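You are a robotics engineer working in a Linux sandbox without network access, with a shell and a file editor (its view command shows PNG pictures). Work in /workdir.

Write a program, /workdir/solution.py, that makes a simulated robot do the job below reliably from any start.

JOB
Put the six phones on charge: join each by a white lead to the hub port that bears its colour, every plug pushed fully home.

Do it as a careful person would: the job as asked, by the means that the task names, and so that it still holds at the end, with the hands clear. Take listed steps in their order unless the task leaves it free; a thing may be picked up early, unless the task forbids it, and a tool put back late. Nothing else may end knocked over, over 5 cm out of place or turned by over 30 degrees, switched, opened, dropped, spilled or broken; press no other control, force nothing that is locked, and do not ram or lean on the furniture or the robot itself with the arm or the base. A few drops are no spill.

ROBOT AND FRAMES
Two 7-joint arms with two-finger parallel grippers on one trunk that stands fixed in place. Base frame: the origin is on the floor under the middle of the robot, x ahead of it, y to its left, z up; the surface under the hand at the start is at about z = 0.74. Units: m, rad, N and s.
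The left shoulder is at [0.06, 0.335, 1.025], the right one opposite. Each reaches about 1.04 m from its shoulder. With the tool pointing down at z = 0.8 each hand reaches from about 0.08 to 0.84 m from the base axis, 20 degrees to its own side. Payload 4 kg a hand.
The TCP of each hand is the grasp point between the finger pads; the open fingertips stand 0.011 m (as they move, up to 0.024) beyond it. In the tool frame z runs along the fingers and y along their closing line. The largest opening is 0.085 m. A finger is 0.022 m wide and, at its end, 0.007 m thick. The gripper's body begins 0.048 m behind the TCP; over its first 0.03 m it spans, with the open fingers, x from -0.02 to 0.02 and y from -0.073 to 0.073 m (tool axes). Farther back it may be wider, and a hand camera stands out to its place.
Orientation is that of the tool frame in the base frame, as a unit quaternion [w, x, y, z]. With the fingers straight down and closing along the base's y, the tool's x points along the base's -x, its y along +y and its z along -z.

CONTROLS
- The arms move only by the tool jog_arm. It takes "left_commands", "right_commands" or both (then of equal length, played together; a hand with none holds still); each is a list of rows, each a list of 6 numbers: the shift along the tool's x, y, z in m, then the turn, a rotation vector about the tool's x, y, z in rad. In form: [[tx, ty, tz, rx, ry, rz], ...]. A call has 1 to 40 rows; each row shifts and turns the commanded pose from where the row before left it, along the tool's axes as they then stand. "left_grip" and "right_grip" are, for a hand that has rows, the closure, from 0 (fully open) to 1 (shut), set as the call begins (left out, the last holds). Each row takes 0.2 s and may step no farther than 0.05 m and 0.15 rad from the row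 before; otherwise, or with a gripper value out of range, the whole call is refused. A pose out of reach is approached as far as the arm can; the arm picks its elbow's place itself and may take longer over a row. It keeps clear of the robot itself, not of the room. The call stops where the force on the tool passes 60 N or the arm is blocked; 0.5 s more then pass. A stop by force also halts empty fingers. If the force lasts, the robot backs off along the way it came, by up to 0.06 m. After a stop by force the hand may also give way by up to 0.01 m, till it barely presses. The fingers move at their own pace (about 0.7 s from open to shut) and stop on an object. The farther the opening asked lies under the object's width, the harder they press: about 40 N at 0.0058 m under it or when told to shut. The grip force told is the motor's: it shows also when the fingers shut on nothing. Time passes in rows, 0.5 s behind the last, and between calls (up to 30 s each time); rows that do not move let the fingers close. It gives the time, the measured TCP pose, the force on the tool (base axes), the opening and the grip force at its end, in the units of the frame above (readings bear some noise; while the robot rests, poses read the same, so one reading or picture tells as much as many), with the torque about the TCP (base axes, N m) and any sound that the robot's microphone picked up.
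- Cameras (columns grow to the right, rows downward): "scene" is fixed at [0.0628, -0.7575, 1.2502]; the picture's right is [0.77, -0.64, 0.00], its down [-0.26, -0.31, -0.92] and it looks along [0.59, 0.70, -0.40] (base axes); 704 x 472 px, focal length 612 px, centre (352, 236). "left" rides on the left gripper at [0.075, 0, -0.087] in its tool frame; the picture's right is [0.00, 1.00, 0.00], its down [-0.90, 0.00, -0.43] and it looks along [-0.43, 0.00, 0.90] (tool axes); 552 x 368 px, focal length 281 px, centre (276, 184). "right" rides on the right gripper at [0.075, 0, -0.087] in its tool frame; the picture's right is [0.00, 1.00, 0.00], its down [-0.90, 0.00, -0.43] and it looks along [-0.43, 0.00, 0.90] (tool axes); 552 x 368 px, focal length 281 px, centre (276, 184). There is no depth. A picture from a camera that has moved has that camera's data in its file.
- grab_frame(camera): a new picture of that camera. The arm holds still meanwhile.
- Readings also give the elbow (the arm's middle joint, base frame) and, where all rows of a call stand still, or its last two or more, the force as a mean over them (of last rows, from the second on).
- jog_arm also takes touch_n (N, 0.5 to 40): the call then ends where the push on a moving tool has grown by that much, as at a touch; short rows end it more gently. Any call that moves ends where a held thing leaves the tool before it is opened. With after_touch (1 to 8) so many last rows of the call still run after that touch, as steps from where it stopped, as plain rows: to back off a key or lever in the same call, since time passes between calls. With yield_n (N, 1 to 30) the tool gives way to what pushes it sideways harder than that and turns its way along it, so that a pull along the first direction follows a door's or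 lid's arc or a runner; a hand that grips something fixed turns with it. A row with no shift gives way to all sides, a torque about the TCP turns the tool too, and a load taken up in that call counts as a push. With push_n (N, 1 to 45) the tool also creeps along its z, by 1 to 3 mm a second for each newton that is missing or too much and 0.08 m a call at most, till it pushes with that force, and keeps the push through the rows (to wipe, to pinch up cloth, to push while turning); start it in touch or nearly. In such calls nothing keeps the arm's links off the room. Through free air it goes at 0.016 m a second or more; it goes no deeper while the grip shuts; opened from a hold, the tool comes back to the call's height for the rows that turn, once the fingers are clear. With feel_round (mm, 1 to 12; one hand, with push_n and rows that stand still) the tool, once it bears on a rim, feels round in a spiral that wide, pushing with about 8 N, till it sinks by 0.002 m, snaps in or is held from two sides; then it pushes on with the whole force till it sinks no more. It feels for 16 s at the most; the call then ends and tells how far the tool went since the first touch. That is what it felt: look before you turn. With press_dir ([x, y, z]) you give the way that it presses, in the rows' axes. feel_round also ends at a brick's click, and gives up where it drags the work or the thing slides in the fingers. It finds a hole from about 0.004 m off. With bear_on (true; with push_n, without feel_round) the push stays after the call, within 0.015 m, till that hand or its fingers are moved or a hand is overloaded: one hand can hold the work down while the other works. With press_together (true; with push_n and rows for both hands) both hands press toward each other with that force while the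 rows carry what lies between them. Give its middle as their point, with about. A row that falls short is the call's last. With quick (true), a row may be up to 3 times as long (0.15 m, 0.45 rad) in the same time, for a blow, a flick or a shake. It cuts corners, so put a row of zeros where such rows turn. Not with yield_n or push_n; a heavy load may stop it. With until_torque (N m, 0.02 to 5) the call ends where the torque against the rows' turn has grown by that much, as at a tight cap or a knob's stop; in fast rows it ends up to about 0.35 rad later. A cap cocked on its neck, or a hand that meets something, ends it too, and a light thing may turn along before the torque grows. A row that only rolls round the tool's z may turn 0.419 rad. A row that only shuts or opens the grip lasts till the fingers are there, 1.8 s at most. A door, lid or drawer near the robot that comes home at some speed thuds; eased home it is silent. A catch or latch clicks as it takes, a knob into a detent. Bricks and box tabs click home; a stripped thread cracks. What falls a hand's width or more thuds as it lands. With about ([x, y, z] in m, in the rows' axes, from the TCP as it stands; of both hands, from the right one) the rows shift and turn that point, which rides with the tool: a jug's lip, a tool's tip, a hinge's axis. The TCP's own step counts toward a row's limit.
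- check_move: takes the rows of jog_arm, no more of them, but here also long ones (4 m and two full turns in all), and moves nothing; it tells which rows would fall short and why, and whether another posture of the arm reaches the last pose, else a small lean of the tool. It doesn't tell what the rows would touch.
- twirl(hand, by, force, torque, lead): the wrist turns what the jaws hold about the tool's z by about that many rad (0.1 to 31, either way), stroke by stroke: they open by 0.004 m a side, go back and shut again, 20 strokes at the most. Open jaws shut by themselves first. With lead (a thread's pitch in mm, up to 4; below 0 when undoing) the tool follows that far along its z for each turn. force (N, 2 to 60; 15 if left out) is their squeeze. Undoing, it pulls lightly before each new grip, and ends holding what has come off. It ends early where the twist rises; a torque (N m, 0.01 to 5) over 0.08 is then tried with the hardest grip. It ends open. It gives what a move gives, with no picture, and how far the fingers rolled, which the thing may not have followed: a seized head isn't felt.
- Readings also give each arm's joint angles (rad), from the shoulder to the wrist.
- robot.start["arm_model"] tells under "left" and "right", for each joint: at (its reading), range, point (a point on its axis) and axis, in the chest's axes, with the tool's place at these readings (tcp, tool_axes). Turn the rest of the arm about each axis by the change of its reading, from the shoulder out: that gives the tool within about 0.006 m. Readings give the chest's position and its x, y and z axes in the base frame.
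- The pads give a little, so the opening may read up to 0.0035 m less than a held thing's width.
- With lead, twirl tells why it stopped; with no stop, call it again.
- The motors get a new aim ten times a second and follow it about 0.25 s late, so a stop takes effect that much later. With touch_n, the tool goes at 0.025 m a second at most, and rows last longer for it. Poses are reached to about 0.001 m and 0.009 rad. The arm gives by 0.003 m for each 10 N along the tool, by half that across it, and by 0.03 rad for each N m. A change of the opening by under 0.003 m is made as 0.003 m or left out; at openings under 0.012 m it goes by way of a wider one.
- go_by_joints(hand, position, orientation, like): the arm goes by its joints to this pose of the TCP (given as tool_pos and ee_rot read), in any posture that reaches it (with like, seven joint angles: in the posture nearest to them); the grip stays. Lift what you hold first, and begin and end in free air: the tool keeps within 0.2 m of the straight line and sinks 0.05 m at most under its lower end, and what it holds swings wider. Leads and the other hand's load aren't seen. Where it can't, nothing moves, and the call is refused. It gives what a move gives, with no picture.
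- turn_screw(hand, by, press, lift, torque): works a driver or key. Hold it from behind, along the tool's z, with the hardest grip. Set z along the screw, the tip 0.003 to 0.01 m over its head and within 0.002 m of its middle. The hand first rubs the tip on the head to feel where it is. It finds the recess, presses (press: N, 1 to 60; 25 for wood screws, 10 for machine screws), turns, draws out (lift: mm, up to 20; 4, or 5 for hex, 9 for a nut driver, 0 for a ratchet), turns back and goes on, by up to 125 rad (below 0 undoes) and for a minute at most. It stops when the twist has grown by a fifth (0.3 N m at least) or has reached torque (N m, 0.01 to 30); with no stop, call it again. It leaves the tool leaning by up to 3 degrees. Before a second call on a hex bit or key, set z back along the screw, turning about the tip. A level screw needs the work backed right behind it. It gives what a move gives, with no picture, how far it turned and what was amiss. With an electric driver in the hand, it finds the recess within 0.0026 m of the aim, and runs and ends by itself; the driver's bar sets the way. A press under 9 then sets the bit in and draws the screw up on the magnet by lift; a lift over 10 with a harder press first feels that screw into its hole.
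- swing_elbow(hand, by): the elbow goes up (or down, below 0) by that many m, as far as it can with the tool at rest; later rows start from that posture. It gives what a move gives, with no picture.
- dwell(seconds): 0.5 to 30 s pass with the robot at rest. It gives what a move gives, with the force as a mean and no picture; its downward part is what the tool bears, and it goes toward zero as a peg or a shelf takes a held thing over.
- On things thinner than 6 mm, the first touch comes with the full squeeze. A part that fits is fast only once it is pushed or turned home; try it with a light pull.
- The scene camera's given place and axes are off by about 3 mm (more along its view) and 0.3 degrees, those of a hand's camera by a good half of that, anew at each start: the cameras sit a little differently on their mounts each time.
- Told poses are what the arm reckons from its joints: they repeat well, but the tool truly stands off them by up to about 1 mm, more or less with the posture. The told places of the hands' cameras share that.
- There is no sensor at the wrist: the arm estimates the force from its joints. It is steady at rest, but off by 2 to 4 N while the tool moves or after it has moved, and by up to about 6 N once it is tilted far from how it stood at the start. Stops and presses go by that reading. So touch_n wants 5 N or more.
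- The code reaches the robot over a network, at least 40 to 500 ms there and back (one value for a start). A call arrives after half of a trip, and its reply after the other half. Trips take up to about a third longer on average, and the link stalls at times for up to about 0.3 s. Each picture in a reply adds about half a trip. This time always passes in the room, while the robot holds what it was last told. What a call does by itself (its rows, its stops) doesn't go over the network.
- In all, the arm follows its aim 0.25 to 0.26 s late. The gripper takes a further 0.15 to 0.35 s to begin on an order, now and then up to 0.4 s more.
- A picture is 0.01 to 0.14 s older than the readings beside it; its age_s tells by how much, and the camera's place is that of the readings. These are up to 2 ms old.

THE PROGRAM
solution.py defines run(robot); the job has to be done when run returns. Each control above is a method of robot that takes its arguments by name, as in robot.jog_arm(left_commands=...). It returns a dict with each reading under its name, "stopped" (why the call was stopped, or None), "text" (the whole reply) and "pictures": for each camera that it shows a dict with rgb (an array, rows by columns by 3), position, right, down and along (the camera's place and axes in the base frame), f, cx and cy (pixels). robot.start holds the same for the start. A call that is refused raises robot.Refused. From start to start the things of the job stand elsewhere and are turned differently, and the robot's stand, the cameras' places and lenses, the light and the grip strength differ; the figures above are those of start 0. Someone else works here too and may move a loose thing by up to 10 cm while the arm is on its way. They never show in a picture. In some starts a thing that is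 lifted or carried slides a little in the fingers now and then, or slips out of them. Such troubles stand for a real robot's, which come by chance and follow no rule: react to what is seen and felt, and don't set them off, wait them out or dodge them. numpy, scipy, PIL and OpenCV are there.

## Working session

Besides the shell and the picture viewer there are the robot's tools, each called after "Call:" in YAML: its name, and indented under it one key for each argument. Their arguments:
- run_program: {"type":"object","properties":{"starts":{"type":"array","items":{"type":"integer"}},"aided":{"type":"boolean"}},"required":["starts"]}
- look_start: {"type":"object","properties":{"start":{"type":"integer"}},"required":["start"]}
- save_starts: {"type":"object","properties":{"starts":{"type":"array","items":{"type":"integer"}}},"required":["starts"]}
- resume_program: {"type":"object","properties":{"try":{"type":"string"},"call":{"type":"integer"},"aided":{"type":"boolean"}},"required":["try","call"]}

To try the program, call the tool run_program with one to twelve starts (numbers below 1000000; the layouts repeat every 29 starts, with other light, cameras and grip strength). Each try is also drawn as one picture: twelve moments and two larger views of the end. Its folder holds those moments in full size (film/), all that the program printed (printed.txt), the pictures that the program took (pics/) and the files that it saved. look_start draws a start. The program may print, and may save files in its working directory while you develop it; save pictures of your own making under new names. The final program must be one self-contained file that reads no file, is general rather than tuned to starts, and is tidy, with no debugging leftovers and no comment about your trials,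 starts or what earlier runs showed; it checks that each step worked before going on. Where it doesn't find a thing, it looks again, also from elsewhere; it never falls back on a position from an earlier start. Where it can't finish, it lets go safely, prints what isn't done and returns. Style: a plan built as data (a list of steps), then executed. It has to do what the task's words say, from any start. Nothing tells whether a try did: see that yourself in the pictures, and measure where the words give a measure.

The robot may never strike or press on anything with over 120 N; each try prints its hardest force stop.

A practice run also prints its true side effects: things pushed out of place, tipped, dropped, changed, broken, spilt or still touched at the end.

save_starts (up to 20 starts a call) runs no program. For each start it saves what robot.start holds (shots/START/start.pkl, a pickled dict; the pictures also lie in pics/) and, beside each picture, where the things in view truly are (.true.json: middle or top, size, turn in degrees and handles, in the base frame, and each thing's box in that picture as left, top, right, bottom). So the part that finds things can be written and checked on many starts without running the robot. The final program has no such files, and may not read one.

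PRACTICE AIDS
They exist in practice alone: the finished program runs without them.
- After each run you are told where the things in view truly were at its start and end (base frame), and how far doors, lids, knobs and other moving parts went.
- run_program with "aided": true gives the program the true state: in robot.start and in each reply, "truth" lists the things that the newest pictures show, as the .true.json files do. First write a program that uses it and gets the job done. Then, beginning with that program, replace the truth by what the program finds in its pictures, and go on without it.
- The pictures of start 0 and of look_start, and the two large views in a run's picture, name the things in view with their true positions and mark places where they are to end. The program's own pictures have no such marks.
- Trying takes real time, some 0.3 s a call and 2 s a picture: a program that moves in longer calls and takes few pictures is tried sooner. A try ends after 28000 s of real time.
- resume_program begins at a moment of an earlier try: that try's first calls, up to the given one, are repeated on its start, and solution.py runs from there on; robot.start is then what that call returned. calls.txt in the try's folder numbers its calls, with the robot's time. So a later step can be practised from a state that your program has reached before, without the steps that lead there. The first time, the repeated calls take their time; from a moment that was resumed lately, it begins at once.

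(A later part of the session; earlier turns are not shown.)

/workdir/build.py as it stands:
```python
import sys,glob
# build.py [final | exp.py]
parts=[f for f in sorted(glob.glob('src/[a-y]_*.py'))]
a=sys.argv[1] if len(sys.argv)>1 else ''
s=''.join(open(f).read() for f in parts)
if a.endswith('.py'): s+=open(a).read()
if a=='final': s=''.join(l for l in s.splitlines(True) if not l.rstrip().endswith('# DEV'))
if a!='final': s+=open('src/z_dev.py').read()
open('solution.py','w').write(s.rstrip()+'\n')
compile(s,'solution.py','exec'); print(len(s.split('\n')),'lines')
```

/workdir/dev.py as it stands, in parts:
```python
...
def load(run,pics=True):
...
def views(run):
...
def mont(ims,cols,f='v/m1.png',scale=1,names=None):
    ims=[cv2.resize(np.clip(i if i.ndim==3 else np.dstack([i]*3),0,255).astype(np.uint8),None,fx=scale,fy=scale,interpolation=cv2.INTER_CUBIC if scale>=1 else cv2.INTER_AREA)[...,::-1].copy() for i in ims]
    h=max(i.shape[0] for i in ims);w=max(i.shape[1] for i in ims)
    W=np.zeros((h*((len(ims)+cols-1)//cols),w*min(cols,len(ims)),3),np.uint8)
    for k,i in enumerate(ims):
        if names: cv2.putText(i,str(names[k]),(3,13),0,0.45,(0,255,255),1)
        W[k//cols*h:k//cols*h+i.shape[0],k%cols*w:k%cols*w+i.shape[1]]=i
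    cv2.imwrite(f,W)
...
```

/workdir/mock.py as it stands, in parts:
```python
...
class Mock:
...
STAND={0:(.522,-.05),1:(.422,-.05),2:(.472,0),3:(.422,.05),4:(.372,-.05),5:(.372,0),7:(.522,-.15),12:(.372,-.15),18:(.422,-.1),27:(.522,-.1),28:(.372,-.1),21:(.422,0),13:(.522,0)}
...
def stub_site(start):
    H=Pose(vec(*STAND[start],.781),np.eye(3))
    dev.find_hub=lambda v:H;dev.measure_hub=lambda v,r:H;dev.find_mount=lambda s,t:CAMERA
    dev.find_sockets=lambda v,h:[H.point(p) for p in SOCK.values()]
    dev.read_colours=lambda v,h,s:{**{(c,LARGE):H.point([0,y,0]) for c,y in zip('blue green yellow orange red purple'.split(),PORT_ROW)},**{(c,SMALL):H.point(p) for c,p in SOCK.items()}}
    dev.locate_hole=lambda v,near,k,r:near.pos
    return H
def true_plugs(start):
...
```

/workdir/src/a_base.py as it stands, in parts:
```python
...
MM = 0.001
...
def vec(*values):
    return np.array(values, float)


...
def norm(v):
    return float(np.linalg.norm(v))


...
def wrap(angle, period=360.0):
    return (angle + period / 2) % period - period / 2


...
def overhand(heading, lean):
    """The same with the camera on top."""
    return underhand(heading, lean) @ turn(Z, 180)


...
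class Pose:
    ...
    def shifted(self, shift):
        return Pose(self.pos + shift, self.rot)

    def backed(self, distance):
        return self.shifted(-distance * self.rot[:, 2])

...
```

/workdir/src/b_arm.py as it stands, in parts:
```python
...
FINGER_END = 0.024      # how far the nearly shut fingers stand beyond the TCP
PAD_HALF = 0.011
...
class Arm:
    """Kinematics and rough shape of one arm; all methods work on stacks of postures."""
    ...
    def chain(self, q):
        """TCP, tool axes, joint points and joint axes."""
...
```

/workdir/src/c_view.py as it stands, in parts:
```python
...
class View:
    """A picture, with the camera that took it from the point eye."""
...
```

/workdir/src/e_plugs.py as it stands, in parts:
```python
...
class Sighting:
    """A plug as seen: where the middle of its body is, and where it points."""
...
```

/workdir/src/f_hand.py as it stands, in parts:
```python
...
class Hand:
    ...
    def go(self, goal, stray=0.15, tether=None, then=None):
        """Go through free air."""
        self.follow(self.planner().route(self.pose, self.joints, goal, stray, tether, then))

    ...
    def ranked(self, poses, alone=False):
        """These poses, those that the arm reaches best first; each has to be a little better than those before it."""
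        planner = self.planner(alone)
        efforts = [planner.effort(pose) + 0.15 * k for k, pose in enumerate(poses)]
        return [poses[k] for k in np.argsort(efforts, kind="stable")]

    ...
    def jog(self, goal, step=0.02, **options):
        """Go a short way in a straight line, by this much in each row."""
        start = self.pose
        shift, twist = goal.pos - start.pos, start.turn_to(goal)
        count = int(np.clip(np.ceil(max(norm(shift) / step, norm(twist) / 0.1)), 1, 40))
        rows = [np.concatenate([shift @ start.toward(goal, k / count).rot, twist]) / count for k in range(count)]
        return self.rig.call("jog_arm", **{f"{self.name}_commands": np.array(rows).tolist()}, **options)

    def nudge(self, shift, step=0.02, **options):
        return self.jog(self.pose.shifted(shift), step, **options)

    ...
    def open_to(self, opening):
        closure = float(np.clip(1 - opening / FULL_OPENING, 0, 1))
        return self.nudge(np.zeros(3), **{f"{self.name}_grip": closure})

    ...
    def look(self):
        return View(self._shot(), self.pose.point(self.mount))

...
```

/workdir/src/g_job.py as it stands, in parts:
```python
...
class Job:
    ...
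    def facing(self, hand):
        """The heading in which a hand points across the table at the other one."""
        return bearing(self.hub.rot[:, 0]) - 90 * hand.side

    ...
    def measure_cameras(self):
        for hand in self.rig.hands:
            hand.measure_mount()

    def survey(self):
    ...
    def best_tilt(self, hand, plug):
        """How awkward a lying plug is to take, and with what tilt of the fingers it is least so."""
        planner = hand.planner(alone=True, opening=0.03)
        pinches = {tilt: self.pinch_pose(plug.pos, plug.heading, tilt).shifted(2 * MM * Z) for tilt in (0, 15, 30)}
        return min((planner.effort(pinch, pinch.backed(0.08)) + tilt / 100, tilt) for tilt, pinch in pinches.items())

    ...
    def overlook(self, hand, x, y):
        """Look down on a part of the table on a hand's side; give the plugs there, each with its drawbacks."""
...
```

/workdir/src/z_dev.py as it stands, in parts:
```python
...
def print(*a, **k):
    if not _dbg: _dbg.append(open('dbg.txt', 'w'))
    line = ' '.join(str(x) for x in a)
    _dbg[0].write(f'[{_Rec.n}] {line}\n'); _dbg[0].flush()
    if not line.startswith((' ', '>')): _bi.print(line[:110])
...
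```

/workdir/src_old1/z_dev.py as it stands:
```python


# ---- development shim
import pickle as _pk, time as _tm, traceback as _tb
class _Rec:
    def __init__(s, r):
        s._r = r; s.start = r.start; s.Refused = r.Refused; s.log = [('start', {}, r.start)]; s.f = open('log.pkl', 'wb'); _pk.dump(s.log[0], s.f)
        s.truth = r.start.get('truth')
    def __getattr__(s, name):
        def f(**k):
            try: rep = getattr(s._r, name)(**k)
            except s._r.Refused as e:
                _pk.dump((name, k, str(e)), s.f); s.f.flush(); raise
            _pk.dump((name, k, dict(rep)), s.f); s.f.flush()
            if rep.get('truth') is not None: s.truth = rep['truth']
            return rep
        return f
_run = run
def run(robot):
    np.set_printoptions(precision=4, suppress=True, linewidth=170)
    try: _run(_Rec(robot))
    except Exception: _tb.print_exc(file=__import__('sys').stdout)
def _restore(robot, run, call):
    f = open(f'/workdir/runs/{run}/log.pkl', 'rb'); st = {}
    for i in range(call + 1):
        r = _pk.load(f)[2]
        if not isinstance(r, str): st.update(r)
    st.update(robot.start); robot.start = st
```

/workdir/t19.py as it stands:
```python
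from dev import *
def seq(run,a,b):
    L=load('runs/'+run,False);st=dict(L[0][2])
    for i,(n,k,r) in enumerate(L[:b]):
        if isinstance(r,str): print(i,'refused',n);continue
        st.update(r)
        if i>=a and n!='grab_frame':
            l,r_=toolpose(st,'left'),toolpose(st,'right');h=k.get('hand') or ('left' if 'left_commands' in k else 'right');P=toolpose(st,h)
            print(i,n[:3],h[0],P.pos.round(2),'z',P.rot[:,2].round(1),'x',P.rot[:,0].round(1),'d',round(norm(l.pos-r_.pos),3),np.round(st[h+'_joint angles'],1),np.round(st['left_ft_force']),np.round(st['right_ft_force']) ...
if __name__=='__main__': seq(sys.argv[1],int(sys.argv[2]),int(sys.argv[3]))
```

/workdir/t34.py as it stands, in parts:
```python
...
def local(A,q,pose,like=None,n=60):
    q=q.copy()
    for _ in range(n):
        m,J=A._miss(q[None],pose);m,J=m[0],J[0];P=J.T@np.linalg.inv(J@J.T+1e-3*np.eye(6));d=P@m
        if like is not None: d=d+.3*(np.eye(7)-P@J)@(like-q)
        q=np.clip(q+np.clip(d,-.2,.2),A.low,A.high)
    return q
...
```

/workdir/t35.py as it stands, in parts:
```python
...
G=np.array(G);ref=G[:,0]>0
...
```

```bash
cd /workdir && export OMP_NUM_THREADS=1 OPENBLAS_NUM_THREADS=1 && cat >> t35.py <<'E'
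print()
for lo,hi in ((0,2),(2,10),(10,30),(30,200)):
    m=(G[:,3]>=lo)&(G[:,3]<hi);print('tiltEnd',lo,hi,end=': ')
    for a,b in ((0,2),(2,3),(3,4),(4,5),(5,6),(6,8),(8,12),(12,200)):
        k=m&(G[:,8]>=a)&(G[:,8]<b);print(f'{a}-{b}: {int(G[k,0].sum())}/{k.sum()}',end='  ')
    print()
for lo,hi in ((0,2),(2,10),(10,30),(30,200)):
    m=(G[:,2]>=lo)&(G[:,2]<hi);print('turn',lo,hi,end=': ')
    for a,b in ((0,2),(2,3),(3,4),(4,5),(5,6),(6,8),(8,12),(12,200)):
        k=m&(G[:,1]>=a)&(G[:,1]<b);print(f'{a}-{b}: {int(G[k,0].sum())}/{k.sum()}',end='  ')
    print()
# tilt of the tool from straight down
H=[]
for r in RR:
    am,ch=r['arm'];A=Arm(am[r['h']],np.array(ch));p,R=A.chain(np.linspace(r['q0'],r['q1'],21))[:2]
    t=np.degrees(np.arccos(-R[:,2,2]));H.append([t.max()-max(t[0],t[-1]),min(t[0],t[-1])-t.min(),t[0],t[-1]])
H=np.array(H)
for k in (0,1):
  for a,b in ((0,.5),(.5,1),(1,2),(2,3),(3,4),(4,6),(6,99)):
    m=(H[:,k]>=a)&(H[:,k]<b);print(f'{a}-{b}: {int(G[m,0].sum())}/{m.sum()}',end='  ')
  print()
E
python3 t35.py | tail -11
```

```text
tiltEnd 0 2: 0-2: 0/678  2-3: 0/44  3-4: 1/40  4-5: 2/21  5-6: 6/23  6-8: 27/45  8-12: 7/24  12-200: 1/3  
tiltEnd 2 10: 0-2: 0/204  2-3: 9/45  3-4: 13/16  4-5: 8/26  5-6: 8/17  6-8: 2/8  8-12: 0/9  12-200: 0/2  
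tiltEnd 10 30: 0-2: 1/132  2-3: 0/85  3-4: 3/66  4-5: 2/52  5-6: 5/25  6-8: 3/34  8-12: 10/27  12-200: 2/17  
tiltEnd 30 200: 0-2: 1/10  2-3: 0/10  3-4: 0/22  4-5: 0/16  5-6: 0/7  6-8: 1/10  8-12: 5/30  12-200: 8/73  
turn 0 2: 0-2: 0/476  2-3: 0/10  3-4: 0/3  4-5: 1/7  5-6: 2/8  6-8: 19/24  8-12: 3/7  12-200: 1/1  
turn 2 10: 0-2: 0/80  2-3: 1/10  3-4: 1/8  4-5: 1/6  5-6: 0/7  6-8: 1/2  8-12: 0/6  12-200: 0/2  
turn 10 30: 0-2: 0/292  2-3: 8/88  3-4: 11/80  4-5: 8/36  5-6: 9/42  6-8: 10/44  8-12: 4/29  12-200: 0/17  
turn 30 200: 0-2: 0/112  2-3: 1/62  3-4: 3/45  4-5: 2/48  5-6: 7/51  6-8: 6/67  8-12: 9/47  12-200: 17/104  
0-0.5: 93/1582  0.5-1: 6/58  1-2: 9/66  2-3: 2/28  3-4: 5/45  4-6: 3/26  6-99: 7/16  
0-0.5: 74/1519  0.5-1: 5/105  1-2: 22/97  2-3: 9/34  3-4: 3/20  4-6: 7/22  6-99: 5/24  
```

```bash
cd /workdir
sed -n 1,48p runs/021_start0/dbg.txt | cut -c1-190
```

```text
[9] > pick a lead up 17.9
[13]   plugs left (0.2, 0.26) l[0.214 0.256] -24 0.96 0.00 c0.75; s[0.197 0.217] -24 0.96 0.00 c3.45; s[0.231 0.365] 6 0.95 0.00 c2.81; s[0.075 0.17 ] 15 0.93 0.00 cinf; l[0.063 0.211] 15 0.
[20]    pinch left large 15 -0.1
[23] > take its other plug 48.8
[37]    hang right [-8. 13.  0.] ypr [12. -1. -0.]
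[37]     far 0.88 err [ 0.4  1.8 -1. ] yaw -2 tilt 1/1
[39]     near 0.83 err [ 0.3 -1.3  0.7] yaw -1 tilt 2/1
[41]     near 0.71 err [ 1.  -1.5  0.7] yaw -1 tilt 2/1
[43]     held 0.56 err [ 0.4 -1.3  0.7] yaw -1 tilt 1/1 moved [0.4 0.  0.2] grip [-1.2 -0.  -3.8] lean 35
[43] > hold both plugs tip first 86.9
[45]    STOPPED go_by_joints stopped (right hand): the held thing left the tool; the commanded pose is now the measured one
[45] hold both plugs tip first: the plug slipped out of the right hand
[45] > take its other plug 99.8
[58]    hang right [ -1. -13.   1.] ypr [10. -2.  1.]
[58]     far 0.85 err [-0.4 -0.8  1.3] yaw 0 tilt 2/1
[60]     near 0.84 err [-0.5  0.5 -0.1] yaw -0 tilt 1/1
[62]     near 0.85 err [-0.4  1.  -0.1] yaw -0 tilt 1/1
[64]     held 0.62 err [-0.4  1.6 -0.7] yaw 0 tilt 1/1 moved [0.9 0.1 0.4] grip [-0.3 -0.1 -4.8] lean 35
[64] > hold both plugs tip first 144.0
[65]    REFUSED go_by_joints it found no way there; nothing moved
[81]    hang left [10. -4.  8.] ypr [-45.   9.  -0.]
[81]     far 0.83 err [-0.8  0.4  0.8] yaw -1 tilt 9/10
[81]    presenting anew -45 [ 0.01  -0.004  0.008]
[88]    hang left [ 4.  3. -1.] ypr [-14.   9.  -1.]
[88]     far 0.82 err [-0.6 -0.5 -0.5] yaw 1 tilt 9/10
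[90]     near 0.84 err [-0.   0.1  0.3] yaw 1 tilt 9/10
[92]     near 0.51 err [0.9 2.3 1.3] yaw 0 tilt 9/13
[95]     held 0.56 err [1.7 7.  4.8] yaw 0 tilt 9/11 moved [-4.3 -0.4 -2. ] grip [ 3.6  0.4 -0.1] lean 35
[104]    hang left [-0.  1. -2.] ypr [-12.   8.  -1.]
[104]     far 0.86 err [-0.3 -0.7 -0. ] yaw 2 tilt 8/10
[106]     near 0.87 err [0.2 0.1 0.8] yaw 2 tilt 9/10
[108]     near 0.57 err [0.4 2.2 0.8] yaw 2 tilt 9/12
[111]     held 0.54 err [1.4 7.8 5. ] yaw 1 tilt 9/11 moved [-4.9 -0.  -2.3] grip [2.7 0.1 0.5] lean 35
[120]    hang left [-0.  0. -2.] ypr [-11.   9.  -1.]
[120]     far 0.86 err [-0.8 -0.2 -0.3] yaw 3 tilt 9/10
[122]     near 0.88 err [-0.2  1.1  1. ] yaw 4 tilt 9/10
[124]     near 0.66 err [0.3 2.  1. ] yaw 4 tilt 9/12
[127]     held 0.51 err [0.3 6.5 4.3] yaw 1 tilt 9/11 moved [-5.2 -0.5 -2.5] grip [3.1 0.5 0.3] lean 35
[136]    hang left [-1.  0. -2.] ypr [-11.   8.  -1.]
[136]     far 0.85 err [-0.8 -0.2 -0.2] yaw 3 tilt 8/10
[138]     near 0.87 err [-0.4  0.7  1.1] yaw 3 tilt 8/10
[140]     near 0.59 err [0.6 3.  2.1] yaw 3 tilt 8/12
[143]     held 0.52 err [1.3 7.5 5.5] yaw 1 tilt 8/11 moved [-3.9 -0.2 -1.8] grip [ 2.7  0.2 -0.1] lean 35
[145] hold both plugs tip first: the plug could not be taken tip first
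[145] > take its other plug 284.0
[155]    hang left [12. -5.  7.] ypr [-45.   9.  -1.]
[155]     far 0.81 err [-0.2  0.5  0.6] yaw -1 tilt 9/10
[155]    presenting anew -45 [ 0.012 -0.005  0.007]
```

```bash
cd /workdir && export OMP_NUM_THREADS=1 OPENBLAS_NUM_THREADS=1 && python3 t19.py 021_start0 40 47 | cut -c1-170; cat > t36.py <<'E'
from dev import *
V={i:(h,v,st,tr) for i,h,v,st,tr in views('runs/'+sys.argv[1])}
ims=[];names=[]
for i in map(int,sys.argv[2:]):
    h,v,st,tr=V[i];ims.append(v.rgb[120:330,171:381]);names.append(i)
mont(ims,4,scale=1.7,names=names)
E
python3 t36.py 021_start0 90 92 95 43
```

```text
40 jog r [0.42 0.04 0.83] z [-0.1  0.6 -0.8] x [ 0.2 -0.8 -0.6] d 0.454 [ 0.1  0.8 -0.6  1.8 -0.4  0.5 -1.4] [-1. -2.  1.] [1. 0. 2.]
42 jog r [0.42 0.04 0.83] z [-0.1  0.6 -0.8] x [ 0.2 -0.8 -0.6] d 0.453 [ 0.1  0.8 -0.6  1.8 -0.4  0.5 -1.4] [-1. -2.  1.] [1. 0. 2.]
44 go_ l [0.42 0.26 1.03] z [-0.  -0.3 -0.9] x [ 0.   0.9 -0.3] d 0.297 [-0.1  0.2  0.   1.8 -0.4  1.3 -1.3] [-1. -2.  1.] [1. 1. 0.]
45 go_ r [0.44 0.05 0.88] z [-0.1  0.5 -0.9] x [ 0.2 -0.8 -0.5] d 0.265 [ 0.2  0.7 -0.5  1.7 -0.4  0.7 -1.6] [-1. -1. -0.] [0. 0. 1.]
46 go_ r [ 0.52 -0.3   1.1 ] z [-0.   0.6 -0.8] x [-0.  -0.8 -0.6] d 0.578 [-0.5  0.5 -0.4  1.3 -0.4  1.5 -1.3] [-1. -1.  1.] [ 1.  2. -0.]
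```

View /workdir/v/m1.png

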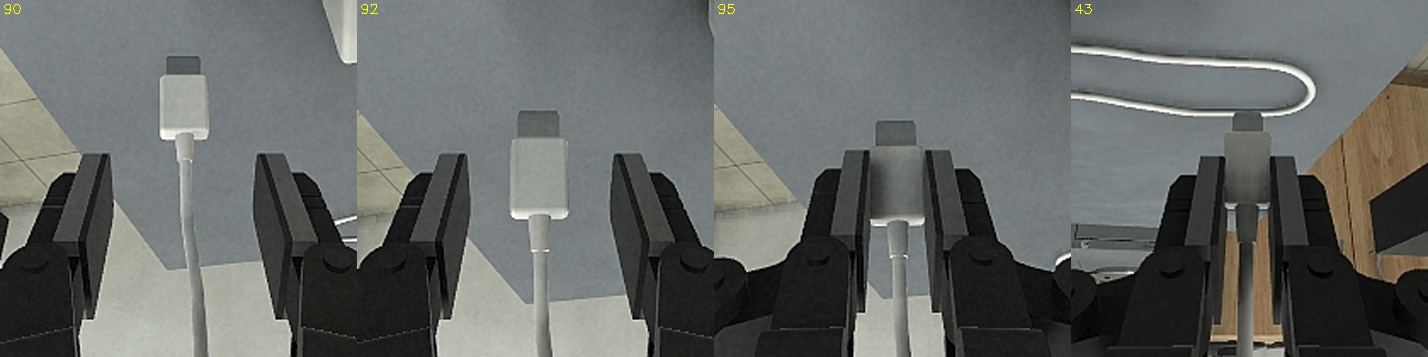

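```bash
cd /workdir && export OMP_NUM_THREADS=1 OPENBLAS_NUM_THREADS=1 && grep -v "push \|REFUSED" runs/021_start12/dbg.txt | tail -32 | cut -c1-170; python3 t19.py 021_start12 455 480 | cut -c1-150
```

```text
[400]     held 0.55 err [-1.8 -0.1  0.9] yaw 0 tilt 0/3 moved [-0.3 -0.2 -0.1] grip [-1.1  0.  -4.2] lean 35
[400]    aim [ 0.6 -0.   0. ] 0.33
[410]    heard snap jog_arm 947.9
[416] > pick a lead up 955.7
[420]   plugs left (0.2, 0.26) s[0.051 0.122] 22 0.71 0.00 cinf;
[426]   plugs left (0.3, 0.1)
[430]   plugs left (0, 0.24)
[434]   plugs right (0.2, 0.26) l[ 0.243 -0.212] -26 0.97 0.00 c3.38; l[ 0.239 -0.312] 4 0.97 0.00 c2.98; s[ 0.244 -0.354] 4 0.96 0.00 c0.32; l[ 0.076 -0.296] -36 0.95 0.
[441]    pinch right small 0 2.5
[444] > take its other plug 1016.9
[458]    hang left [-2. -4. -1.] ypr [-3. -0.  4.]
[458]     far 0.86 
[460]     near 0.84 
[462]     near 0.69 
[464]     held 0.57  moved [ 0.  -0.2  0. ] grip [-1.1  0.2 -3.9] lean 35
[464] > hold both plugs tip first 1063.5
[468]    STOPPED go_by_joints stopped (right hand): the held thing left the tool; the commanded pose is now the measured one
[468]    heard thud go_by_joints 1085.8
[468] hold both plugs tip first: the plug slipped out of the right hand
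[468] > take its other plug 1085.8
[470] take its other plug: no safe way to [0.273 0.159 1.363]
[470] > take its other plug 1095.6
[472] take its other plug: no safe way to [0.273 0.119 1.363]
[472] > take its other plug 1097.9
[474] take its other plug: no safe way to [0.273 0.199 1.363]
[474] > take its other plug 1100.2
[476] take its other plug: no safe way to [0.273 0.159 1.363]
[476] > take its other plug 1102.4
[479] take its other plug: no safe way to [0.273 0.119 1.363]
[479] > take its other plug 1109.6
[482] take its other plug: no safe way to [0.273 0.199 1.363]
[482] GAVE UP yellow
51 refused go_by_joints
74 refused go_by_joints
105 refused go_by_joints
150 refused go_by_joints
250 refused go_by_joints
304 refused go_by_joints
329 refused go_by_joints
353 refused go_by_joints
354 refused go_by_joints
456 go_ l [ 0.27 -0.09  0.92] z [ 0.  -0.4 -0.9] x [-0.   0.9 -0.4] d 0.372 [ 1.6  0.4  0.9  2.  -1.   0.8 -1.6] [ 1. -2.  0.] [4. 1. 1.]
457 dwe r [ 0.27 -0.17  1.29] z [-0.   0.9 -0.3] x [-0.   0.3  0.9] d 0.372 [ 0.7 -0.3  0.9  1.9 -1.   1.7  1.7] [ 1. -2.  0.] [4. 1. 1.]
459 go_ l [ 0.28 -0.14  0.86] z [-0.1 -0.6 -0.8] x [ 0.   0.8 -0.6] d 0.428 [ 1.3  0.6  0.7  2.1 -1.5  0.8 -1.1] [ 2. -1.  3.] [4. 2. 1.]
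461 jog l [ 0.27 -0.16  0.83] z [-0.1 -0.6 -0.8] x [ 0.   0.8 -0.6] d 0.458 [ 1.3  0.7  0.6  2.1 -1.7  0.8 -1. ] [ 2. -1.  2.] [4. 2. 1.]
463 jog l [ 0.27 -0.16  0.83] z [-0.1 -0.6 -0.8] x [ 0.   0.8 -0.6] d 0.458 [ 1.3  0.7  0.6  2.1 -1.7  0.8 -1. ] [ 2. -1.  3.] [4. 2. 1.]
465 go_ r [ 0.27 -0.38  1.03] z [ 0.   0.6 -0.8] x [ 0.  -0.8 -0.6] d 0.297 [ 0.2  0.1  1.1  2.  -0.5  1.6 -0.5] [ 2. -1.  2.] [2. 4. 4.]
466 go_ l [ 0.27 -0.02  1.07] z [-0.1 -0.4 -0.9] x [ 0.   0.9 -0.4] d 0.366 [ 0.8  0.   0.1  1.8 -0.4  1.1 -2.2] [ 2. -2.  1.] [2. 2. 2.]
467 go_ r [ 0.27 -0.19  0.97] z [-0.   0.6 -0.8] x [ 0.  -0.8 -0.6] d 0.204 [ 0.1 -0.   0.3  2.4 -0.7  1.  -0.9] [ 2. -1.  2.] [2. 0. 1.]
468 go_ r [ 0.28 -0.16  0.9 ] z [-0.   0.6 -0.8] x [ 0.  -0.8 -0.6] d 0.221 [-0.2  0.2 -0.2  2.5 -0.9  0.7 -0.7] [ 2. -1.  2.] [3. 0. 0.]
469 go_ r [ 0.37 -0.3   1.1 ] z [ 0.   0.6 -0.8] x [-0.  -0.8 -0.6] d 0.303 [-0.4  0.1  0.   1.8 -0.6  1.6 -1. ] [ 1. -1.  2.] [0. 1. 2.]
470 go_ l [ 0.29 -0.03  1.39] z [ 0.7 -0.7 -0.3] x [ 0.2 -0.2  0.9] d 0.403 [ 1.4 -0.4  0.   1.7  0.8  0.9 -0.9] [ 3. -2.  2.] [1. 0. 3.]
471 go_ r [ 0.37 -0.3   1.1 ] z [ 0.   0.6 -0.8] x [-0.  -0.8 -0.6] d 0.403 [-0.4  0.1  0.   1.8 -0.5  1.6 -1. ] [ 3. -2.  2.] [1. 0. 3.]
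472 go_ l [ 0.3  -0.05  1.38] z [ 0.7 -0.7 -0.3] x [ 0.2 -0.2  0.9] d 0.389 [ 1.4 -0.3  0.   1.7  0.8  0.8 -0.8] [ 1. -0.  3.] [1. 1. 3.]
473 go_ r [ 0.37 -0.3   1.1 ] z [ 0.   0.6 -0.8] x [-0.  -0.8 -0.6] d 0.39 [-0.4  0.1  0.   1.8 -0.5  1.6 -1. ] [ 1. -0.  4.] [1. 1. 3.]
474 go_ l [ 0.32 -0.06  1.39] z [ 0.7 -0.7 -0.3] x [ 0.2 -0.2  0.9] d 0.377 [ 1.3 -0.3  0.   1.6  0.8  0.7 -0.8] [ 1. -0.  2.] [0. 1. 3.]
475 go_ r [ 0.37 -0.3   1.1 ] z [ 0.   0.6 -0.8] x [-0.  -0.8 -0.6] d 0.377 [-0.4  0.1  0.   1.8 -0.5  1.6 -1. ] [ 1. -0.  2.] [0. 1. 3.]
476 go_ l [ 0.33 -0.08  1.38] z [ 0.7 -0.7 -0.3] x [ 0.2 -0.2  0.9] d 0.365 [ 1.3 -0.2  0.   1.6  0.7  0.7 -0.8] [ 3. -0.  3.] [ 0. -0.  3.]
477 go_ r [ 0.37 -0.3   1.1 ] z [ 0.   0.6 -0.8] x [-0.  -0.8 -0.6] d 0.365 [-0.4  0.1  0.   1.8 -0.5  1.6 -1. ] [ 3. -0.  4.] [-0.  0.  3.]
478 go_ l [0.42 0.07 1.39] z [ 0.7 -0.7 -0.3] x [ 0.2 -0.2  0.9] d 0.474 [ 1.1 -0.4  0.4  1.7  0.   0.6  0.1] [ 2. -3.  2.] [ 0. -0.  3.]
479 go_ l [0.29 0.05 1.38] z [ 0.7 -0.7 -0.3] x [ 0.2 -0.2  0.9] d 0.464 [ 1.  -0.6 -0.1  1.8  0.4  0.8 -0.4] [ 3. -2.  3.] [0. 0. 3.]
```

```bash
cd /workdir && grep -v "push \|REFUSED" runs/021_start3/dbg.txt | tail -44 | cut -c1-150
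```

```text
[776]     near 0.5 err [-0.7 -1.4  1. ] yaw -2 tilt 1/3
[779]     held 0.49 err [  2.5 -12.7   6.3] yaw -4 tilt 1/2 moved [-5.4  0.3 -2.5] grip [ 3.  -0.3  1. ] lean 35
[788]    hang right [-1.  6. -0.] ypr [12. -0.  1.]
[788]     far 0.9 err [-0.8  0.9 -0.7] yaw 0 tilt 1/1
[790]     near 0.9 err [-0.6 -0.6 -0. ] yaw 0 tilt 0/1
[792]     near 0.47 err [ 0.1 -2.5  2. ] yaw -4 tilt 0/3
[795]     held 0.54 err [  1.5 -10.6   4.7] yaw -2 tilt 1/2 moved [-4.   0.3 -1.9] grip [ 2.6 -0.3 -0.4] lean 35
[804]    hang right [-2.  7.  0.] ypr [11. -1.  1.]
[804]     far 0.89 err [-0.3  0.1 -0.2] yaw 0 tilt 1/1
[806]     near 0.88 err [ 0.1 -0.5  0.1] yaw -0 tilt 0/1
[808]     near 0.44 err [ 0.9 -4.1  1.1] yaw -4 tilt 0/3
[811]     held 0.55 err [  1.2 -10.2   5. ] yaw -2 tilt 0/2 moved [-4.1  0.4 -2. ] grip [ 1.7 -0.4  0. ] lean 35
[820]    hang right [-2.  8. -1.] ypr [13. -1.  1.]
[820]     far 0.85 err [-0.   1.1 -1. ] yaw 2 tilt 1/1
[822]     near 0.87 err [ 0.1 -0.4 -0. ] yaw 1 tilt 1/1
[824]     near 0.56 err [ 0.7 -4.   2. ] yaw -4 tilt 1/3
[827]     held 0.6 err [ 2.1 -9.9  4.7] yaw -1 tilt 1/2 moved [-3.7 -0.1 -1.8] grip [ 1.7  0.1 -0.6] lean 35
[829] hold both plugs tip first: the plug could not be taken tip first
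[829] > take its other plug 2016.9
[839]    hang right [ 2. -3. 13.] ypr [47.  2.  1.]
[839]     far 0.87 err [-0.5 -0.1  0.1] yaw -4 tilt 2/2
[839]    presenting anew 47 [ 0.002 -0.003  0.013]
[846]    hang right [ 1.  0. -0.] ypr [15.  1.  1.]
[846]     far 0.9 err [-0.5  0.3 -0.4] yaw 2 tilt 1/2
[848]     near 0.89 err [-0.2 -0.6 -0.4] yaw 1 tilt 1/2
[850]     near 0.41 err [ 0.5 -1.   1.6] yaw -2 tilt 1/3
[853]     held 0.54 err [  3.  -13.1   6. ] yaw -2 tilt 1/2 moved [-5.7  0.6 -2.7] grip [ 3.2 -0.6  1.5] lean 35
[862]    hang right [-0.  8. -0.] ypr [13. -0.  1.]
[862]     far 0.84 err [ 0.1  0.9 -0.7] yaw 0 tilt 1/1
[864]     near 0.83 err [-0.1  0.1 -0.2] yaw 0 tilt 1/1
[866]     near 0.49 err [ 0.1 -2.   1.8] yaw -5 tilt 1/3
[869]     held 0.57 err [ 2.3 -9.   4.3] yaw -2 tilt 1/1 moved [-3.6  0.1 -1.7] grip [ 2.9 -0.1 -0.3] lean 35
[878]    hang right [-0.  6.  0.] ypr [13. -0.  1.]
[878]     far 0.87 err [-0.7  0.3 -0.3] yaw -0 tilt 1/1
[880]     near 0.88 err [-0.4  0.6 -0.9] yaw -0 tilt 1/1
[882]     near 0.48 err [-0.  -3.2  1.1] yaw -5 tilt 1/3
[885]     held 0.55 err [  2.5 -10.6   4.9] yaw -3 tilt 1/1 moved [-5.1  0.1 -2.4] grip [ 3.6 -0.1  0.7] lean 35
[894]    hang right [-1.  9. -2.] ypr [14. -0.  1.]
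[894]     far 0.86 err [-0.2  1.3 -1.9] yaw 1 tilt 1/1
[896]     near 0.84 err [-0.2 -0.1 -0.9] yaw 1 tilt 1/1
[898]     near 0.46 err [ 0.2 -1.8  1.1] yaw -5 tilt 1/3
[901]     held 0.54 err [  2.6 -11.    5.1] yaw -2 tilt 1/2 moved [-4.2  0.1 -2. ] grip [ 2.7 -0.1  0.1] lean 35
[903] take its other plug: the plug could not be taken tip first
[903] GAVE UP blue
```

```bash
cd /workdir && export OMP_NUM_THREADS=1 OPENBLAS_NUM_THREADS=1 && grep -v "push \|REFUSED" runs/021_start6/dbg.txt | tail -42 | grep -v "plugs right\|> pick" | cut -c1-170; echo; grep -h "held.*moved" runs/021_start*/dbg.txt | python3 -c "
import sys,re,numpy as np
v=np.array([[float(x) for x in re.search(r'moved \[(.*?)\]',l).group(1).split()] for l in sys.stdin]);n=np.linalg.norm(v,axis=1);print(len(n),np.histogram(n,[0,.5,1,1.5,2,3,5,20])[0])"; grep "held.*moved" runs/021_start{1,2,4,5,6,7,8,9}*/dbg.txt | python3 -c "
import sys,re,numpy as np
for l in sys.stdin:
    v=np.array([float(x) for x in re.search(r'moved \[(.*?)\]',l).group(1).split()])
    if np.linalg.norm(v)>1.6: print(l[9:150].rstrip().replace('/dbg.txt',''))"
```

```text
[739]   plugs left (0, 0.24) s[0.135 0.234] 6 0.77 0.48 c9.23; l[0.134 0.253] -2 0.70 0.58 c10.96;
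[758]    pinch left small 0 8.2
[760] pick a lead up: the fingers could not get round the plug
[764]   plugs left (0.2, 0.26) l[0.142 0.252] -2 0.96 0.69 c6.79; s[0.139 0.235] 6 0.94 0.71 c7.43; s[0.103 0.129] -174 0.73 0.00 cinf;
[768]   plugs left (0.3, 0.1) s[0.138 0.234] 6 0.88 0.66 c7.29;
[772]   plugs left (0, 0.24) s[0.134 0.234] 4 0.78 0.46 c11.18; l[0.133 0.254] -2 0.69 0.54 c10.83;
[791]    pinch left large 0 6.3
[793] pick a lead up: the fingers could not get round the plug
[797]   plugs left (0.2, 0.26) l[0.141 0.252] -2 0.96 0.70 c8.83; s[0.139 0.234] 6 0.93 0.70 c7.39; s[0.104 0.129] -176 0.72 0.00 cinf;
[801]   plugs left (0.3, 0.1) s[0.139 0.234] 6 0.87 0.70 c7.41; s[0.141 0.251] -2 0.74 0.76 c16.02;
[805]   plugs left (0, 0.24) s[0.134 0.234] 6 0.78 0.48 c11.23; l[0.133 0.253] -2 0.69 0.56 c12.90;
[824]    pinch left small 0 8.0
[826] pick a lead up: the fingers could not get round the plug
[830]   plugs left (0.2, 0.26) l[0.141 0.253] -2 0.95 0.68 c8.75; s[0.139 0.234] 6 0.92 0.66 c9.27; s[0.103 0.129] -174 0.71 0.00 cinf;
[834]   plugs left (0.3, 0.1) s[0.138 0.234] 8 0.88 0.71 c9.42; s[0.146 0.252] 0 0.73 0.58 c15.48;
[838]   plugs left (0, 0.24) s[0.135 0.234] 6 0.79 0.44 c13.13; s[0.135 0.253] -4 0.69 0.43 c15.02;
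[854] pick a lead up: the plug is not where it was
[858]   plugs left (0.2, 0.26) l[0.142 0.252] -2 0.95 0.68 c8.77; s[0.14  0.235] 6 0.93 0.74 c9.50; s[0.105 0.13 ] -176 0.72 0.00 cinf;
[862]   plugs left (0.3, 0.1) s[0.138 0.234] 8 0.88 0.71 c9.41; s[0.146 0.252] 0 0.73 0.59 c15.49;
[866]   plugs left (0, 0.24) s[0.135 0.234] 4 0.77 0.45 c13.16; l[0.134 0.254] -2 0.73 0.54 c12.84;
[885]    pinch left large 0 6.2
[887] pick a lead up: the fingers could not get round the plug
[887] GAVE UP blue

472 [371  48   5   2  10  12  24]
start12:[219]     held 0.44 err [-1.5  6.3  3.2] yaw -0 tilt 3/5 moved [-3.7  0.1 -1.7] grip [ 2.4 -0.1 -1.2] lean 35
start12:[262]     held 0.39 err [-7.6  0.4  2.4] yaw -0 tilt 0/6 moved [1.7 0.2 0.8] grip [ 1.3 -0.1 -3.1] lean 35
start4:[126]     held 0.41 err [-2.3  0.1 -1. ] yaw 1 tilt 0/1 moved [2.7 0.  1.3] grip [-1.3 -0.2 -6.7] lean 35
start4:[131]     held 0.39 err [-0.7  0.6  0.8] yaw 1 tilt 0/1 moved [-2.8 -0.1 -1.3] grip [ 0.2 -0.1 -4. ] lean 35
start4:[136]     held 0.36 err [-2.2  0.2 -2. ] yaw 1 tilt 0/1 moved [ 2.8 -0.2  1.3] grip [-1.3  0.1 -6.7] lean 35
start4:[148]     held 0.42 err [-1.2  0.1  1. ] yaw 1 tilt 0/1 moved [-2.6 -0.2 -1.3] grip [ 0.1  0.3 -4.1] lean 35
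start4:[276]     held 0.44 err [-3.3  0.4 -0.8] yaw 1 tilt 0/2 moved [ 2.  -0.2  0.9] grip [-1.1  0.1 -5.8] lean 35
start4:[281]     held 0.5 err [-2.5  0.3  1.3] yaw 1 tilt 0/1 moved [-1.9 -0.  -0.9] grip [-0.1  0.1 -4. ] lean 35
start4:[286]     held 0.41 err [-4.   1.1 -1.2] yaw 1 tilt 0/2 moved [2.1 0.2 1. ] grip [-1.2 -0.1 -6. ] lean 35
start4:[298]     held 0.48 err [-2.1  0.4  0.7] yaw 1 tilt 0/2 moved [-2.3 -0.1 -1.1] grip [ 0.  -0.  -3.8] lean 35
start5:[107]     held 0.65 err [-1.4 -0.3 -0.5] yaw -0 tilt 0/6 moved [ 1.9 -0.   0.9] grip [-1.8  0.2 -5.5] lean 35
start7:[718]     held 0.36 err [  2.7 -12.3   3.2] yaw -1 tilt 10/10 moved [-2.1  0.2 -1. ] grip [ 0.9 -0.2 -1.4] lean 35
start7:[727]     held 0.52 err [-10.7  -0.4   4.1] yaw -1 tilt 1/1 moved [-4.3 -0.5 -2.1] grip [3.2 0.3 2.7] lean 35
start7:[754]     held 0.57 err [-11.9  -0.8   2.7] yaw -0 tilt 0/3 moved [ 1.7 -0.2  0.8] grip [ 2.3 -0.4  1.2] lean 35
start8:[82]     held 0.66 err [-2.8  0.4  0.5] yaw -0 tilt 0/4 moved [1.9 0.1 0.9] grip [-1.9 -0.2 -4.9] lean 35
start8:[111]     held 0.62 err [-2.1  0.4  0.1] yaw 0 tilt 0/9 moved [ 2.  -0.2  0.9] grip [-1.  -0.2 -5.4] lean 35
```

```bash
cd /workdir && export OMP_NUM_THREADS=1 OPENBLAS_NUM_THREADS=1 && cat > t37.py <<'E'
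from mock import *
import mock
dev.print=lambda *a,**k:None
def hubof(s):
    for k in range(s,90,29):
        for f in glob.glob(f'/workdir/shots/{k}/pics/*.true.json'):
            d=json.load(open(f));d=d if isinstance(d,list) else d.get('things',d)
            for x in d:
                if 'hub' in x['name'] and 'port' not in x['name']: return x
for s in range(29):
    x=hubof(s);c=x.get('centre') or x.get('top');STAND[s]=(round((c[0]-.372+.008)/.05)*.05+.372,round(c[1]/.05)*.05)
    H=stub_site(s);j=Job(Mock(s));j.measure_cameras();j.survey();P=true_plugs(s);o=[]
    for p in P:
        l=H.local(p.pos);h=j.rig.left if l[1]>0 else j.rig.right
        near=min([norm(p.pos-q.pos) for q in P if q is not p],default=1)
        e=j.best_tilt(h,p)[0]
        if e>6 or near<.028: o.append(f"{p.kind.name[0]}{'*' if p.kind is h.kind else ''}({l[0]:.2f},{l[1]:.2f},{p.pos[2]-.74:.3f}) h{wrap(p.heading,180):.0f} e{e:.0f} n{near*1e3:.0f};")
    print(s,np.round(STAND[s],3),len(P),*o)
E
python3 t37.py
```

```text
Traceback (most recent call last):
  File "/workdir/t37.py", line 11, in <module>
    x=hubof(s);c=x.get('centre') or x.get('top');STAND[s]=(round((c[0]-.372+.008)/.05)*.05+.372,round(c[1]/.05)*.05)
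                 ^^^^^
AttributeError: 'NoneType' object has no attribute 'get'
```

```bash
cd /workdir && export OMP_NUM_THREADS=1 OPENBLAS_NUM_THREADS=1 && python3 -c "
import json,glob
for f in glob.glob('shots/0/pics/*.true.json'):
    d=json.load(open(f));d=d if isinstance(d,list) else d.get('things',d);print(f,sorted(set(x['name'] for x in d)));print(d[0])
"; sed -n 1,12p stats.py | cut -c1-200
```

```text
shots/0/pics/000_scene.true.json ['large lead plug', 'small lead plug', 'white charging lead']
{'name': 'white charging lead', 'centre': [0.623, 0.325, 0.742], 'corners': [[0.528, 0.334, 0.742], [0.531, 0.303, 0.742], [0.735, 0.313, 0.743], [0.73, 0.355, 0.744]], 'top_z': 0.744, 'box': [178, 213, 271, 246]}
shots/0/pics/000_right.true.json ['large lead plug', 'small lead plug', 'white charging lead']
{'name': 'white charging lead', 'centre': [0.623, 0.325, 0.742], 'corners': [[0.528, 0.334, 0.742], [0.531, 0.303, 0.742], [0.735, 0.313, 0.743], [0.73, 0.355, 0.744]], 'top_z': 0.744, 'box': [539, 234, 552, 273]}
shots/0/pics/000_left.true.json ['large lead plug', 'small lead plug', 'white charging lead']
{'name': 'white charging lead', 'centre': [0.623, 0.325, 0.742], 'corners': [[0.528, 0.334, 0.742], [0.531, 0.303, 0.742], [0.735, 0.313, 0.743], [0.73, 0.355, 0.744]], 'top_z': 0.744, 'box': [329, 160, 359, 255]}
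import json,pickle,numpy as np
for s in list(range(29))+[29,30,31,58,87]:
    d=pickle.load(open(f'shots/{s}/start.pkl','rb'))
    P={}
    names=set()
    for c in ['scene','left','right']:
        for t in json.load(open(f'shots/{s}/pics/000_{c}.true.json'))['things']:
            names.add(t['name'])
            if 'plug' in t['name']:
                P[tuple(t['centre'])]=(t['name'][0],t.get('yaw'),t.get('tilt'))
    out=' '.join(f"{v[0]}({k[0]:.2f},{k[1]:.2f},{k[2]*1000:.0f},{v[1]:.0f}{'' if v[2]==90 else ' t%s'%v[2]})" for k,v in sorted(P.items(),key=lambda kv:kv[0][1]) if v[0]=='l')
    print(s,len(P),out, 'f',[round(d['pictures'][c]['f']) for c in ['scene','left','right']], names-{'white charging lead','large lead plug','small lead plug'} or '')
```

```bash
cd /workdir && export OMP_NUM_THREADS=1 OPENBLAS_NUM_THREADS=1 && cat > t37.py <<'E'
from mock import *
import mock
dev.print=lambda *a,**k:None
fh=dev.find_hub
for s in range(29):
    sh=pickle.load(open(f'shots/{s}/start.pkl','rb'))['pictures']['scene'];h=fh(View(sh,np.array(sh['position'])))
    if h is None: print(s,'no hub');continue
    c=h.pos;STAND[s]=(round((c[0]-.372)/.05)*.05+.372,round(c[1]/.05)*.05)
    H=stub_site(s);j=Job(Mock(s));j.measure_cameras();j.survey();P=true_plugs(s);o=[]
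    for p in P:
        l=H.local(p.pos);h=j.rig.left if l[1]>0 else j.rig.right
        near=min([norm(p.pos-q.pos) for q in P if q is not p],default=1)
        e=min(j.best_tilt(h,Sighting(p.kind,p.pos,a,1,0))[0] for a in [wrap(p.heading,180)])
        if e>6 or near<.028: o.append(f"{p.kind.name[0]}{'*' if p.kind is h.kind else ''}({l[0]:.2f},{l[1]:.2f},{(p.pos[2]-.74)*1e3:.0f}) h{wrap(p.heading,180):.0f} e{e:.0f} n{near*1e3:.0f};")
    print(s,np.round(STAND[s],3),len(P),*o)
pickle.dump(STAND,open('v/stands.pkl','wb'))
E
python3 t37.py
```

```text
0 [ 0.522 -0.05 ] 10 s(0.07,0.17,3) h15 einf n42;
1 [ 0.422 -0.05 ] 10 s(0.11,0.19,3) h17 einf n42;
2 [0.472 0.   ] 10 l(0.19,-0.25,4) h21 e0 n23; s*(0.20,-0.28,4) h27 e0 n23;
3 [0.422 0.05 ] 10
4 [ 0.372 -0.05 ] 10 s(0.19,0.15,3) h-13 einf n42;
5 [0.372 0.   ] 10 l(0.07,-0.17,4) h-11 einf n42;
6 no hub
7 [ 0.522 -0.15 ] 10
8 [0.472 0.   ] 10 s(0.16,0.18,3) h30 einf n42;
9 [ 0.372 -0.05 ] 10 s(0.17,0.18,3) h-10 einf n57; l(0.12,-0.20,4) h-8 einf n42;
10 no hub
11 [0.622 0.1  ] 10 l*(0.02,0.11,4) h-16 einf n43; s(0.00,0.07,3) h-16 einf n43; l*(0.04,0.00,4) h-8 einf n41; s*(0.04,-0.04,3) h-8 einf n41;
12 [ 0.372 -0.15 ] 10
13 [0.522 0.   ] 10
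14 no hub
15 [0.472 0.05 ] 10 l*(0.13,0.17,4) h-19 einf n42; s(0.11,0.13,3) h-19 einf n42;
16 [ 0.372 -0.05 ] 10 l*(0.18,0.19,5) h-11 einf n32; s(0.18,0.16,3) h-6 einf n32;
17 [0.472 0.   ] 10
18 [ 0.422 -0.1  ] 10
19 [ 0.372 -0.05 ] 10 s(0.09,0.18,3) h30 einf n42;
20 [ 0.372 -0.05 ] 10 s(0.12,0.19,3) h-3 einf n42;
21 [0.422 0.   ] 10 l(0.12,-0.25,4) h43 e0 n21; s*(0.14,-0.26,4) h49 e0 n21;
22 [ 0.422 -0.05 ] 10 l(0.18,-0.17,4) h-2 einf n42;
23 [ 0.522 -0.05 ] 10
24 [ 0.422 -0.1  ] 10
25 [ 0.372 -0.15 ] 10
26 [0.422 0.   ] 10
27 [ 0.522 -0.1  ] 10 l(0.17,-0.19,4) h-7 einf n42;Traceback (most recent call last):
  File "/workdir/t37.py", line 9, in <module>
    H=stub_site(s);j=Job(Mock(s));j.measure_cameras();j.survey();P=true_plugs(s);o=[]
                                                      ~~~~~~~~^^
  File "<string>", line 1221, in survey
  File "<string>", line 1118, in look_down
  File "<string>", line 1072, in go_any
dev.NoWay: the left arm has no safe way to [ 0.461 -0.52   1.094]
```

```bash
cd /workdir && export OMP_NUM_THREADS=1 OPENBLAS_NUM_THREADS=1 && cat > exp6.py <<'E'
def run(robot):
    job=Job(robot);job.measure_cameras();job.survey();left,right=job.rig.hands
    def truth(near):
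        T=[x for x in robot.truth if 'plug' in x['name']];x=min(T,key=lambda x:norm(np.array(x['centre'])-near));return (job.table.local(x['centre'])*1e3).round(),x['yaw'],x.get('tilt')
    for hand in (left,right):
        ch=job.overlook(hand,.2,.26)
        ch.sort(key=lambda c:abs(job.table.local(c[2].pos)[1]))
        ch=[c for c in ch if c[2].score>.85]
        for (c,_,plug),lean,force in zip(ch,(25,25,0,25),(6,6,6,10)):
            hand.open_to(0)
            place=vec(*plug.pos[:2],job.table.pos[2]+plug.kind.body[0])
            poses=[Pose(place-rot@(vec(-PAD_HALF,0,FINGER_END) if lean else vec(0,0,FINGER_END)),rot) for rot in [overhand(job.facing(hand)+hand.side*a,lean) for a in (0,30,60)]]
            pose=hand.ranked(poses)[0]
            try: hand.go(pose.backed(.08),then=pose)
            except NoWay as e: print('  ',e);continue
            hand.look();print('  before',plug.kind.name,lean,force,truth(plug.pos))
            hand.jog(pose.shifted(.005*Z));hand.nudge(-.016*Z,step=1.5*MM,touch_n=force)
            print('    touch',((hand.pose.pos-pose.pos)*1e3).round(1),hand.force)
            way=vec(0,hand.side*.03,0)
            hand.nudge(way,step=.004);print('    dragged',hand.force)
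            hand.jog(hand.pose.backed(.08));hand.look();print('  after',truth(plug.pos+way/2))
E
python3 build.py exp6.py
```

```text
1783 lines
```

Call:
run_program:
  starts: [16]
  aided: true

```text
start 16: the program ran to its end; ended at 150 s after 81 calls; force stops 0; side effects: none; picture: runs/024_start16/film.png
truly, at the start (base frame, m): white charging lead middle [0.486, 0.182, 0.743]; large lead plug middle [0.607, 0.225, 0.744], turned -80.0 degrees; small lead plug middle [0.613, 0.185, 0.743], turned -82.0 degrees; white charging lead middle [0.287, 0.253, 0.742]; large lead plug middle [0.415, 0.259, 0.744], turned -97.0 degrees; small lead plug middle [0.41, 0.217, 0.743], turned -97.0 degrees; white charging lead middle [0.425, 0.144, 0.743]; large lead plug middle [0.55, 0.143, 0.745], turned -101.0 degrees; small lead plug middle [0.549, 0.111, 0.743], turned -96.0 degrees; white charging lead middle [0.461, -0.355, 0.742]; large lead plug middle [0.563, -0.277, 0.744], turned -62.0 degrees; small lead plug middle [0.582, -0.314, 0.743], turned -62.0 degrees; white charging lead middle [0.316, -0.32, 0.743]; large lead plug middle [0.445, -0.313, 0.744], turned -97.0 degrees; small lead plug middle [0.438, -0.358, 0.744], turned -96.0 degrees; white charging lead middle [0.384, -0.454, 0.742]
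truly, at the end (base frame, m): white charging lead middle [0.486, 0.183, 0.743]; large lead plug middle [0.605, 0.233, 0.744], turned -75.0 degrees; small lead plug middle [0.613, 0.188, 0.743], turned -80.0 degrees; white charging lead middle [0.287, 0.254, 0.742]; large lead plug middle [0.415, 0.259, 0.744], turned -97.0 degrees; small lead plug middle [0.41, 0.218, 0.743], turned -97.0 degrees; white charging lead middle [0.425, 0.145, 0.743]; large lead plug middle [0.552, 0.154, 0.745], turned -93.0 degrees; small lead plug middle [0.549, 0.114, 0.743], turned -95.0 degrees; white charging lead middle [0.461, -0.355, 0.742]; large lead plug middle [0.563, -0.277, 0.744], turned -62.0 degrees; small lead plug middle [0.582, -0.314, 0.743], turned -62.0 degrees; white charging lead middle [0.316, -0.322, 0.743]; large lead plug middle [0.445, -0.313, 0.744], turned -97.0 degrees; small lead plug middle [0.438, -0.367, 0.744], turned -98.0 degrees; white charging lead middle [0.384, -0.454, 0.742]
```

```bash
cd /workdir && cut -c1-250 runs/024_start16/dbg.txt; python3 - <<'E'
from dev import *
V=views('runs/024_start16');ims=[(i,v.rgb) for i,h,v,st,tr in V if i>9]
mont([x[1] for x in ims[:9]],3,scale=.8,names=[x[0] for x in ims])
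E
```

```text
[13]   plugs left (0.2, 0.26) l[0.235 0.275] 9 0.96 0.00 c0.63; l[0.178 0.193] -11 0.96 0.00 cinf; s[0.242 0.235] 7 0.96 0.00 c3.29; l[0.043 0.31 ] -8 0.95 0.00 c0.50; s[0.039 0.268] -6 0.94 0.00 c3.16; s[0.178 0.162] -6 0.94 0.00 cinf;
[16]   before small 25 6 (array([177., 162.,   2.]), -96.0, 90)
[18]     touch [-0.2  0.2 -0.9] [ 0.5 -0.5  1. ]
[19]     dragged [ 0.4 -3.4 -0.5]
[21]   after (array([177., 165.,   2.]), -96.0, 90)
[24]   before large 25 6 (array([179., 201.,   4.]), -95.0, 88)
[26]     touch [ 0.1  1.3 -1. ] [ 0.6 -0.8  2.1]
[27]     dragged [-0.8 -2.  -0.5]
[29]   after (array([179., 205.,   4.]), -92.0, 88)
[32]   before small 0 6 (array([241., 236.,   2.]), -82.0, 90)
[34]     touch [ 0.2 -0.  -0.9] [ 0.9 -1.7  1.5]
[35]     dragged [ 0.9 -1.   0.2]
[37]   after (array([241., 239.,   2.]), -80.0, 90)
[40]   before small 25 10 (array([ 38., 268.,   2.]), -97.0, 90)
[42]     touch [ 0.4  0.2 -0.9] [ 0.4 -1.   1.5]
[43]     dragged [ 0.7 -1.8  1.3]
[45]   after (array([ 38., 269.,   2.]), -97.0, 90)
[49]   plugs right (0.2, 0.26) s[ 0.211 -0.262] 28 0.96 0.00 c0.68; l[ 0.19  -0.226] 28 0.96 0.00 c3.35; l[ 0.072 -0.262] -6 0.94 0.02 c3.23; l[ 0.129 -0.35 ] 15 0.94 0.00 c2.83; s[ 0.068 -0.308] -6 0.94 0.14 c0.93; s[ 0.141 -0.39 ] 15 0.93 0.00 c0.1
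[52]   before large 25 6 (array([ 191., -226.,    3.]), -62.0, 90)
[54]     touch [-0.4  0.  -1.1] [-0.9  2.   2. ]
[55]     dragged [-0.9  0.5  0.9]
[57]   after (array([ 191., -226.,    3.]), -62.0, 90)
[60]   before small 25 6 (array([ 210., -263.,    2.]), -62.0, 90)
[62]     touch [-0.2 -0.1 -1.2] [-0.9  0.9  3. ]
[63]     dragged [-0.5  0.2  0.3]
[65]   after (array([ 210., -263.,    2.]), -62.0, 90)
[68]   before large 0 6 (array([  73., -262.,    3.]), -97.0, 90)
[70]     touch [ 0.1  0.1 -0.9] [-0.7  1.   0.5]
[71]     dragged [-1.8  1.5 -2.3]
[73]   after (array([  73., -262.,    3.]), -97.0, 90)
[76]   before small 25 10 (array([  66., -307.,    3.]), -96.0, 87)
[78]     touch [ 0.1 -0.4 -0.8] [-1.7  1.4  2. ]
[79]     dragged [-1.8  1.7 -0.2]
[81]   after (array([  66., -316.,    3.]), -98.0, 87)
```

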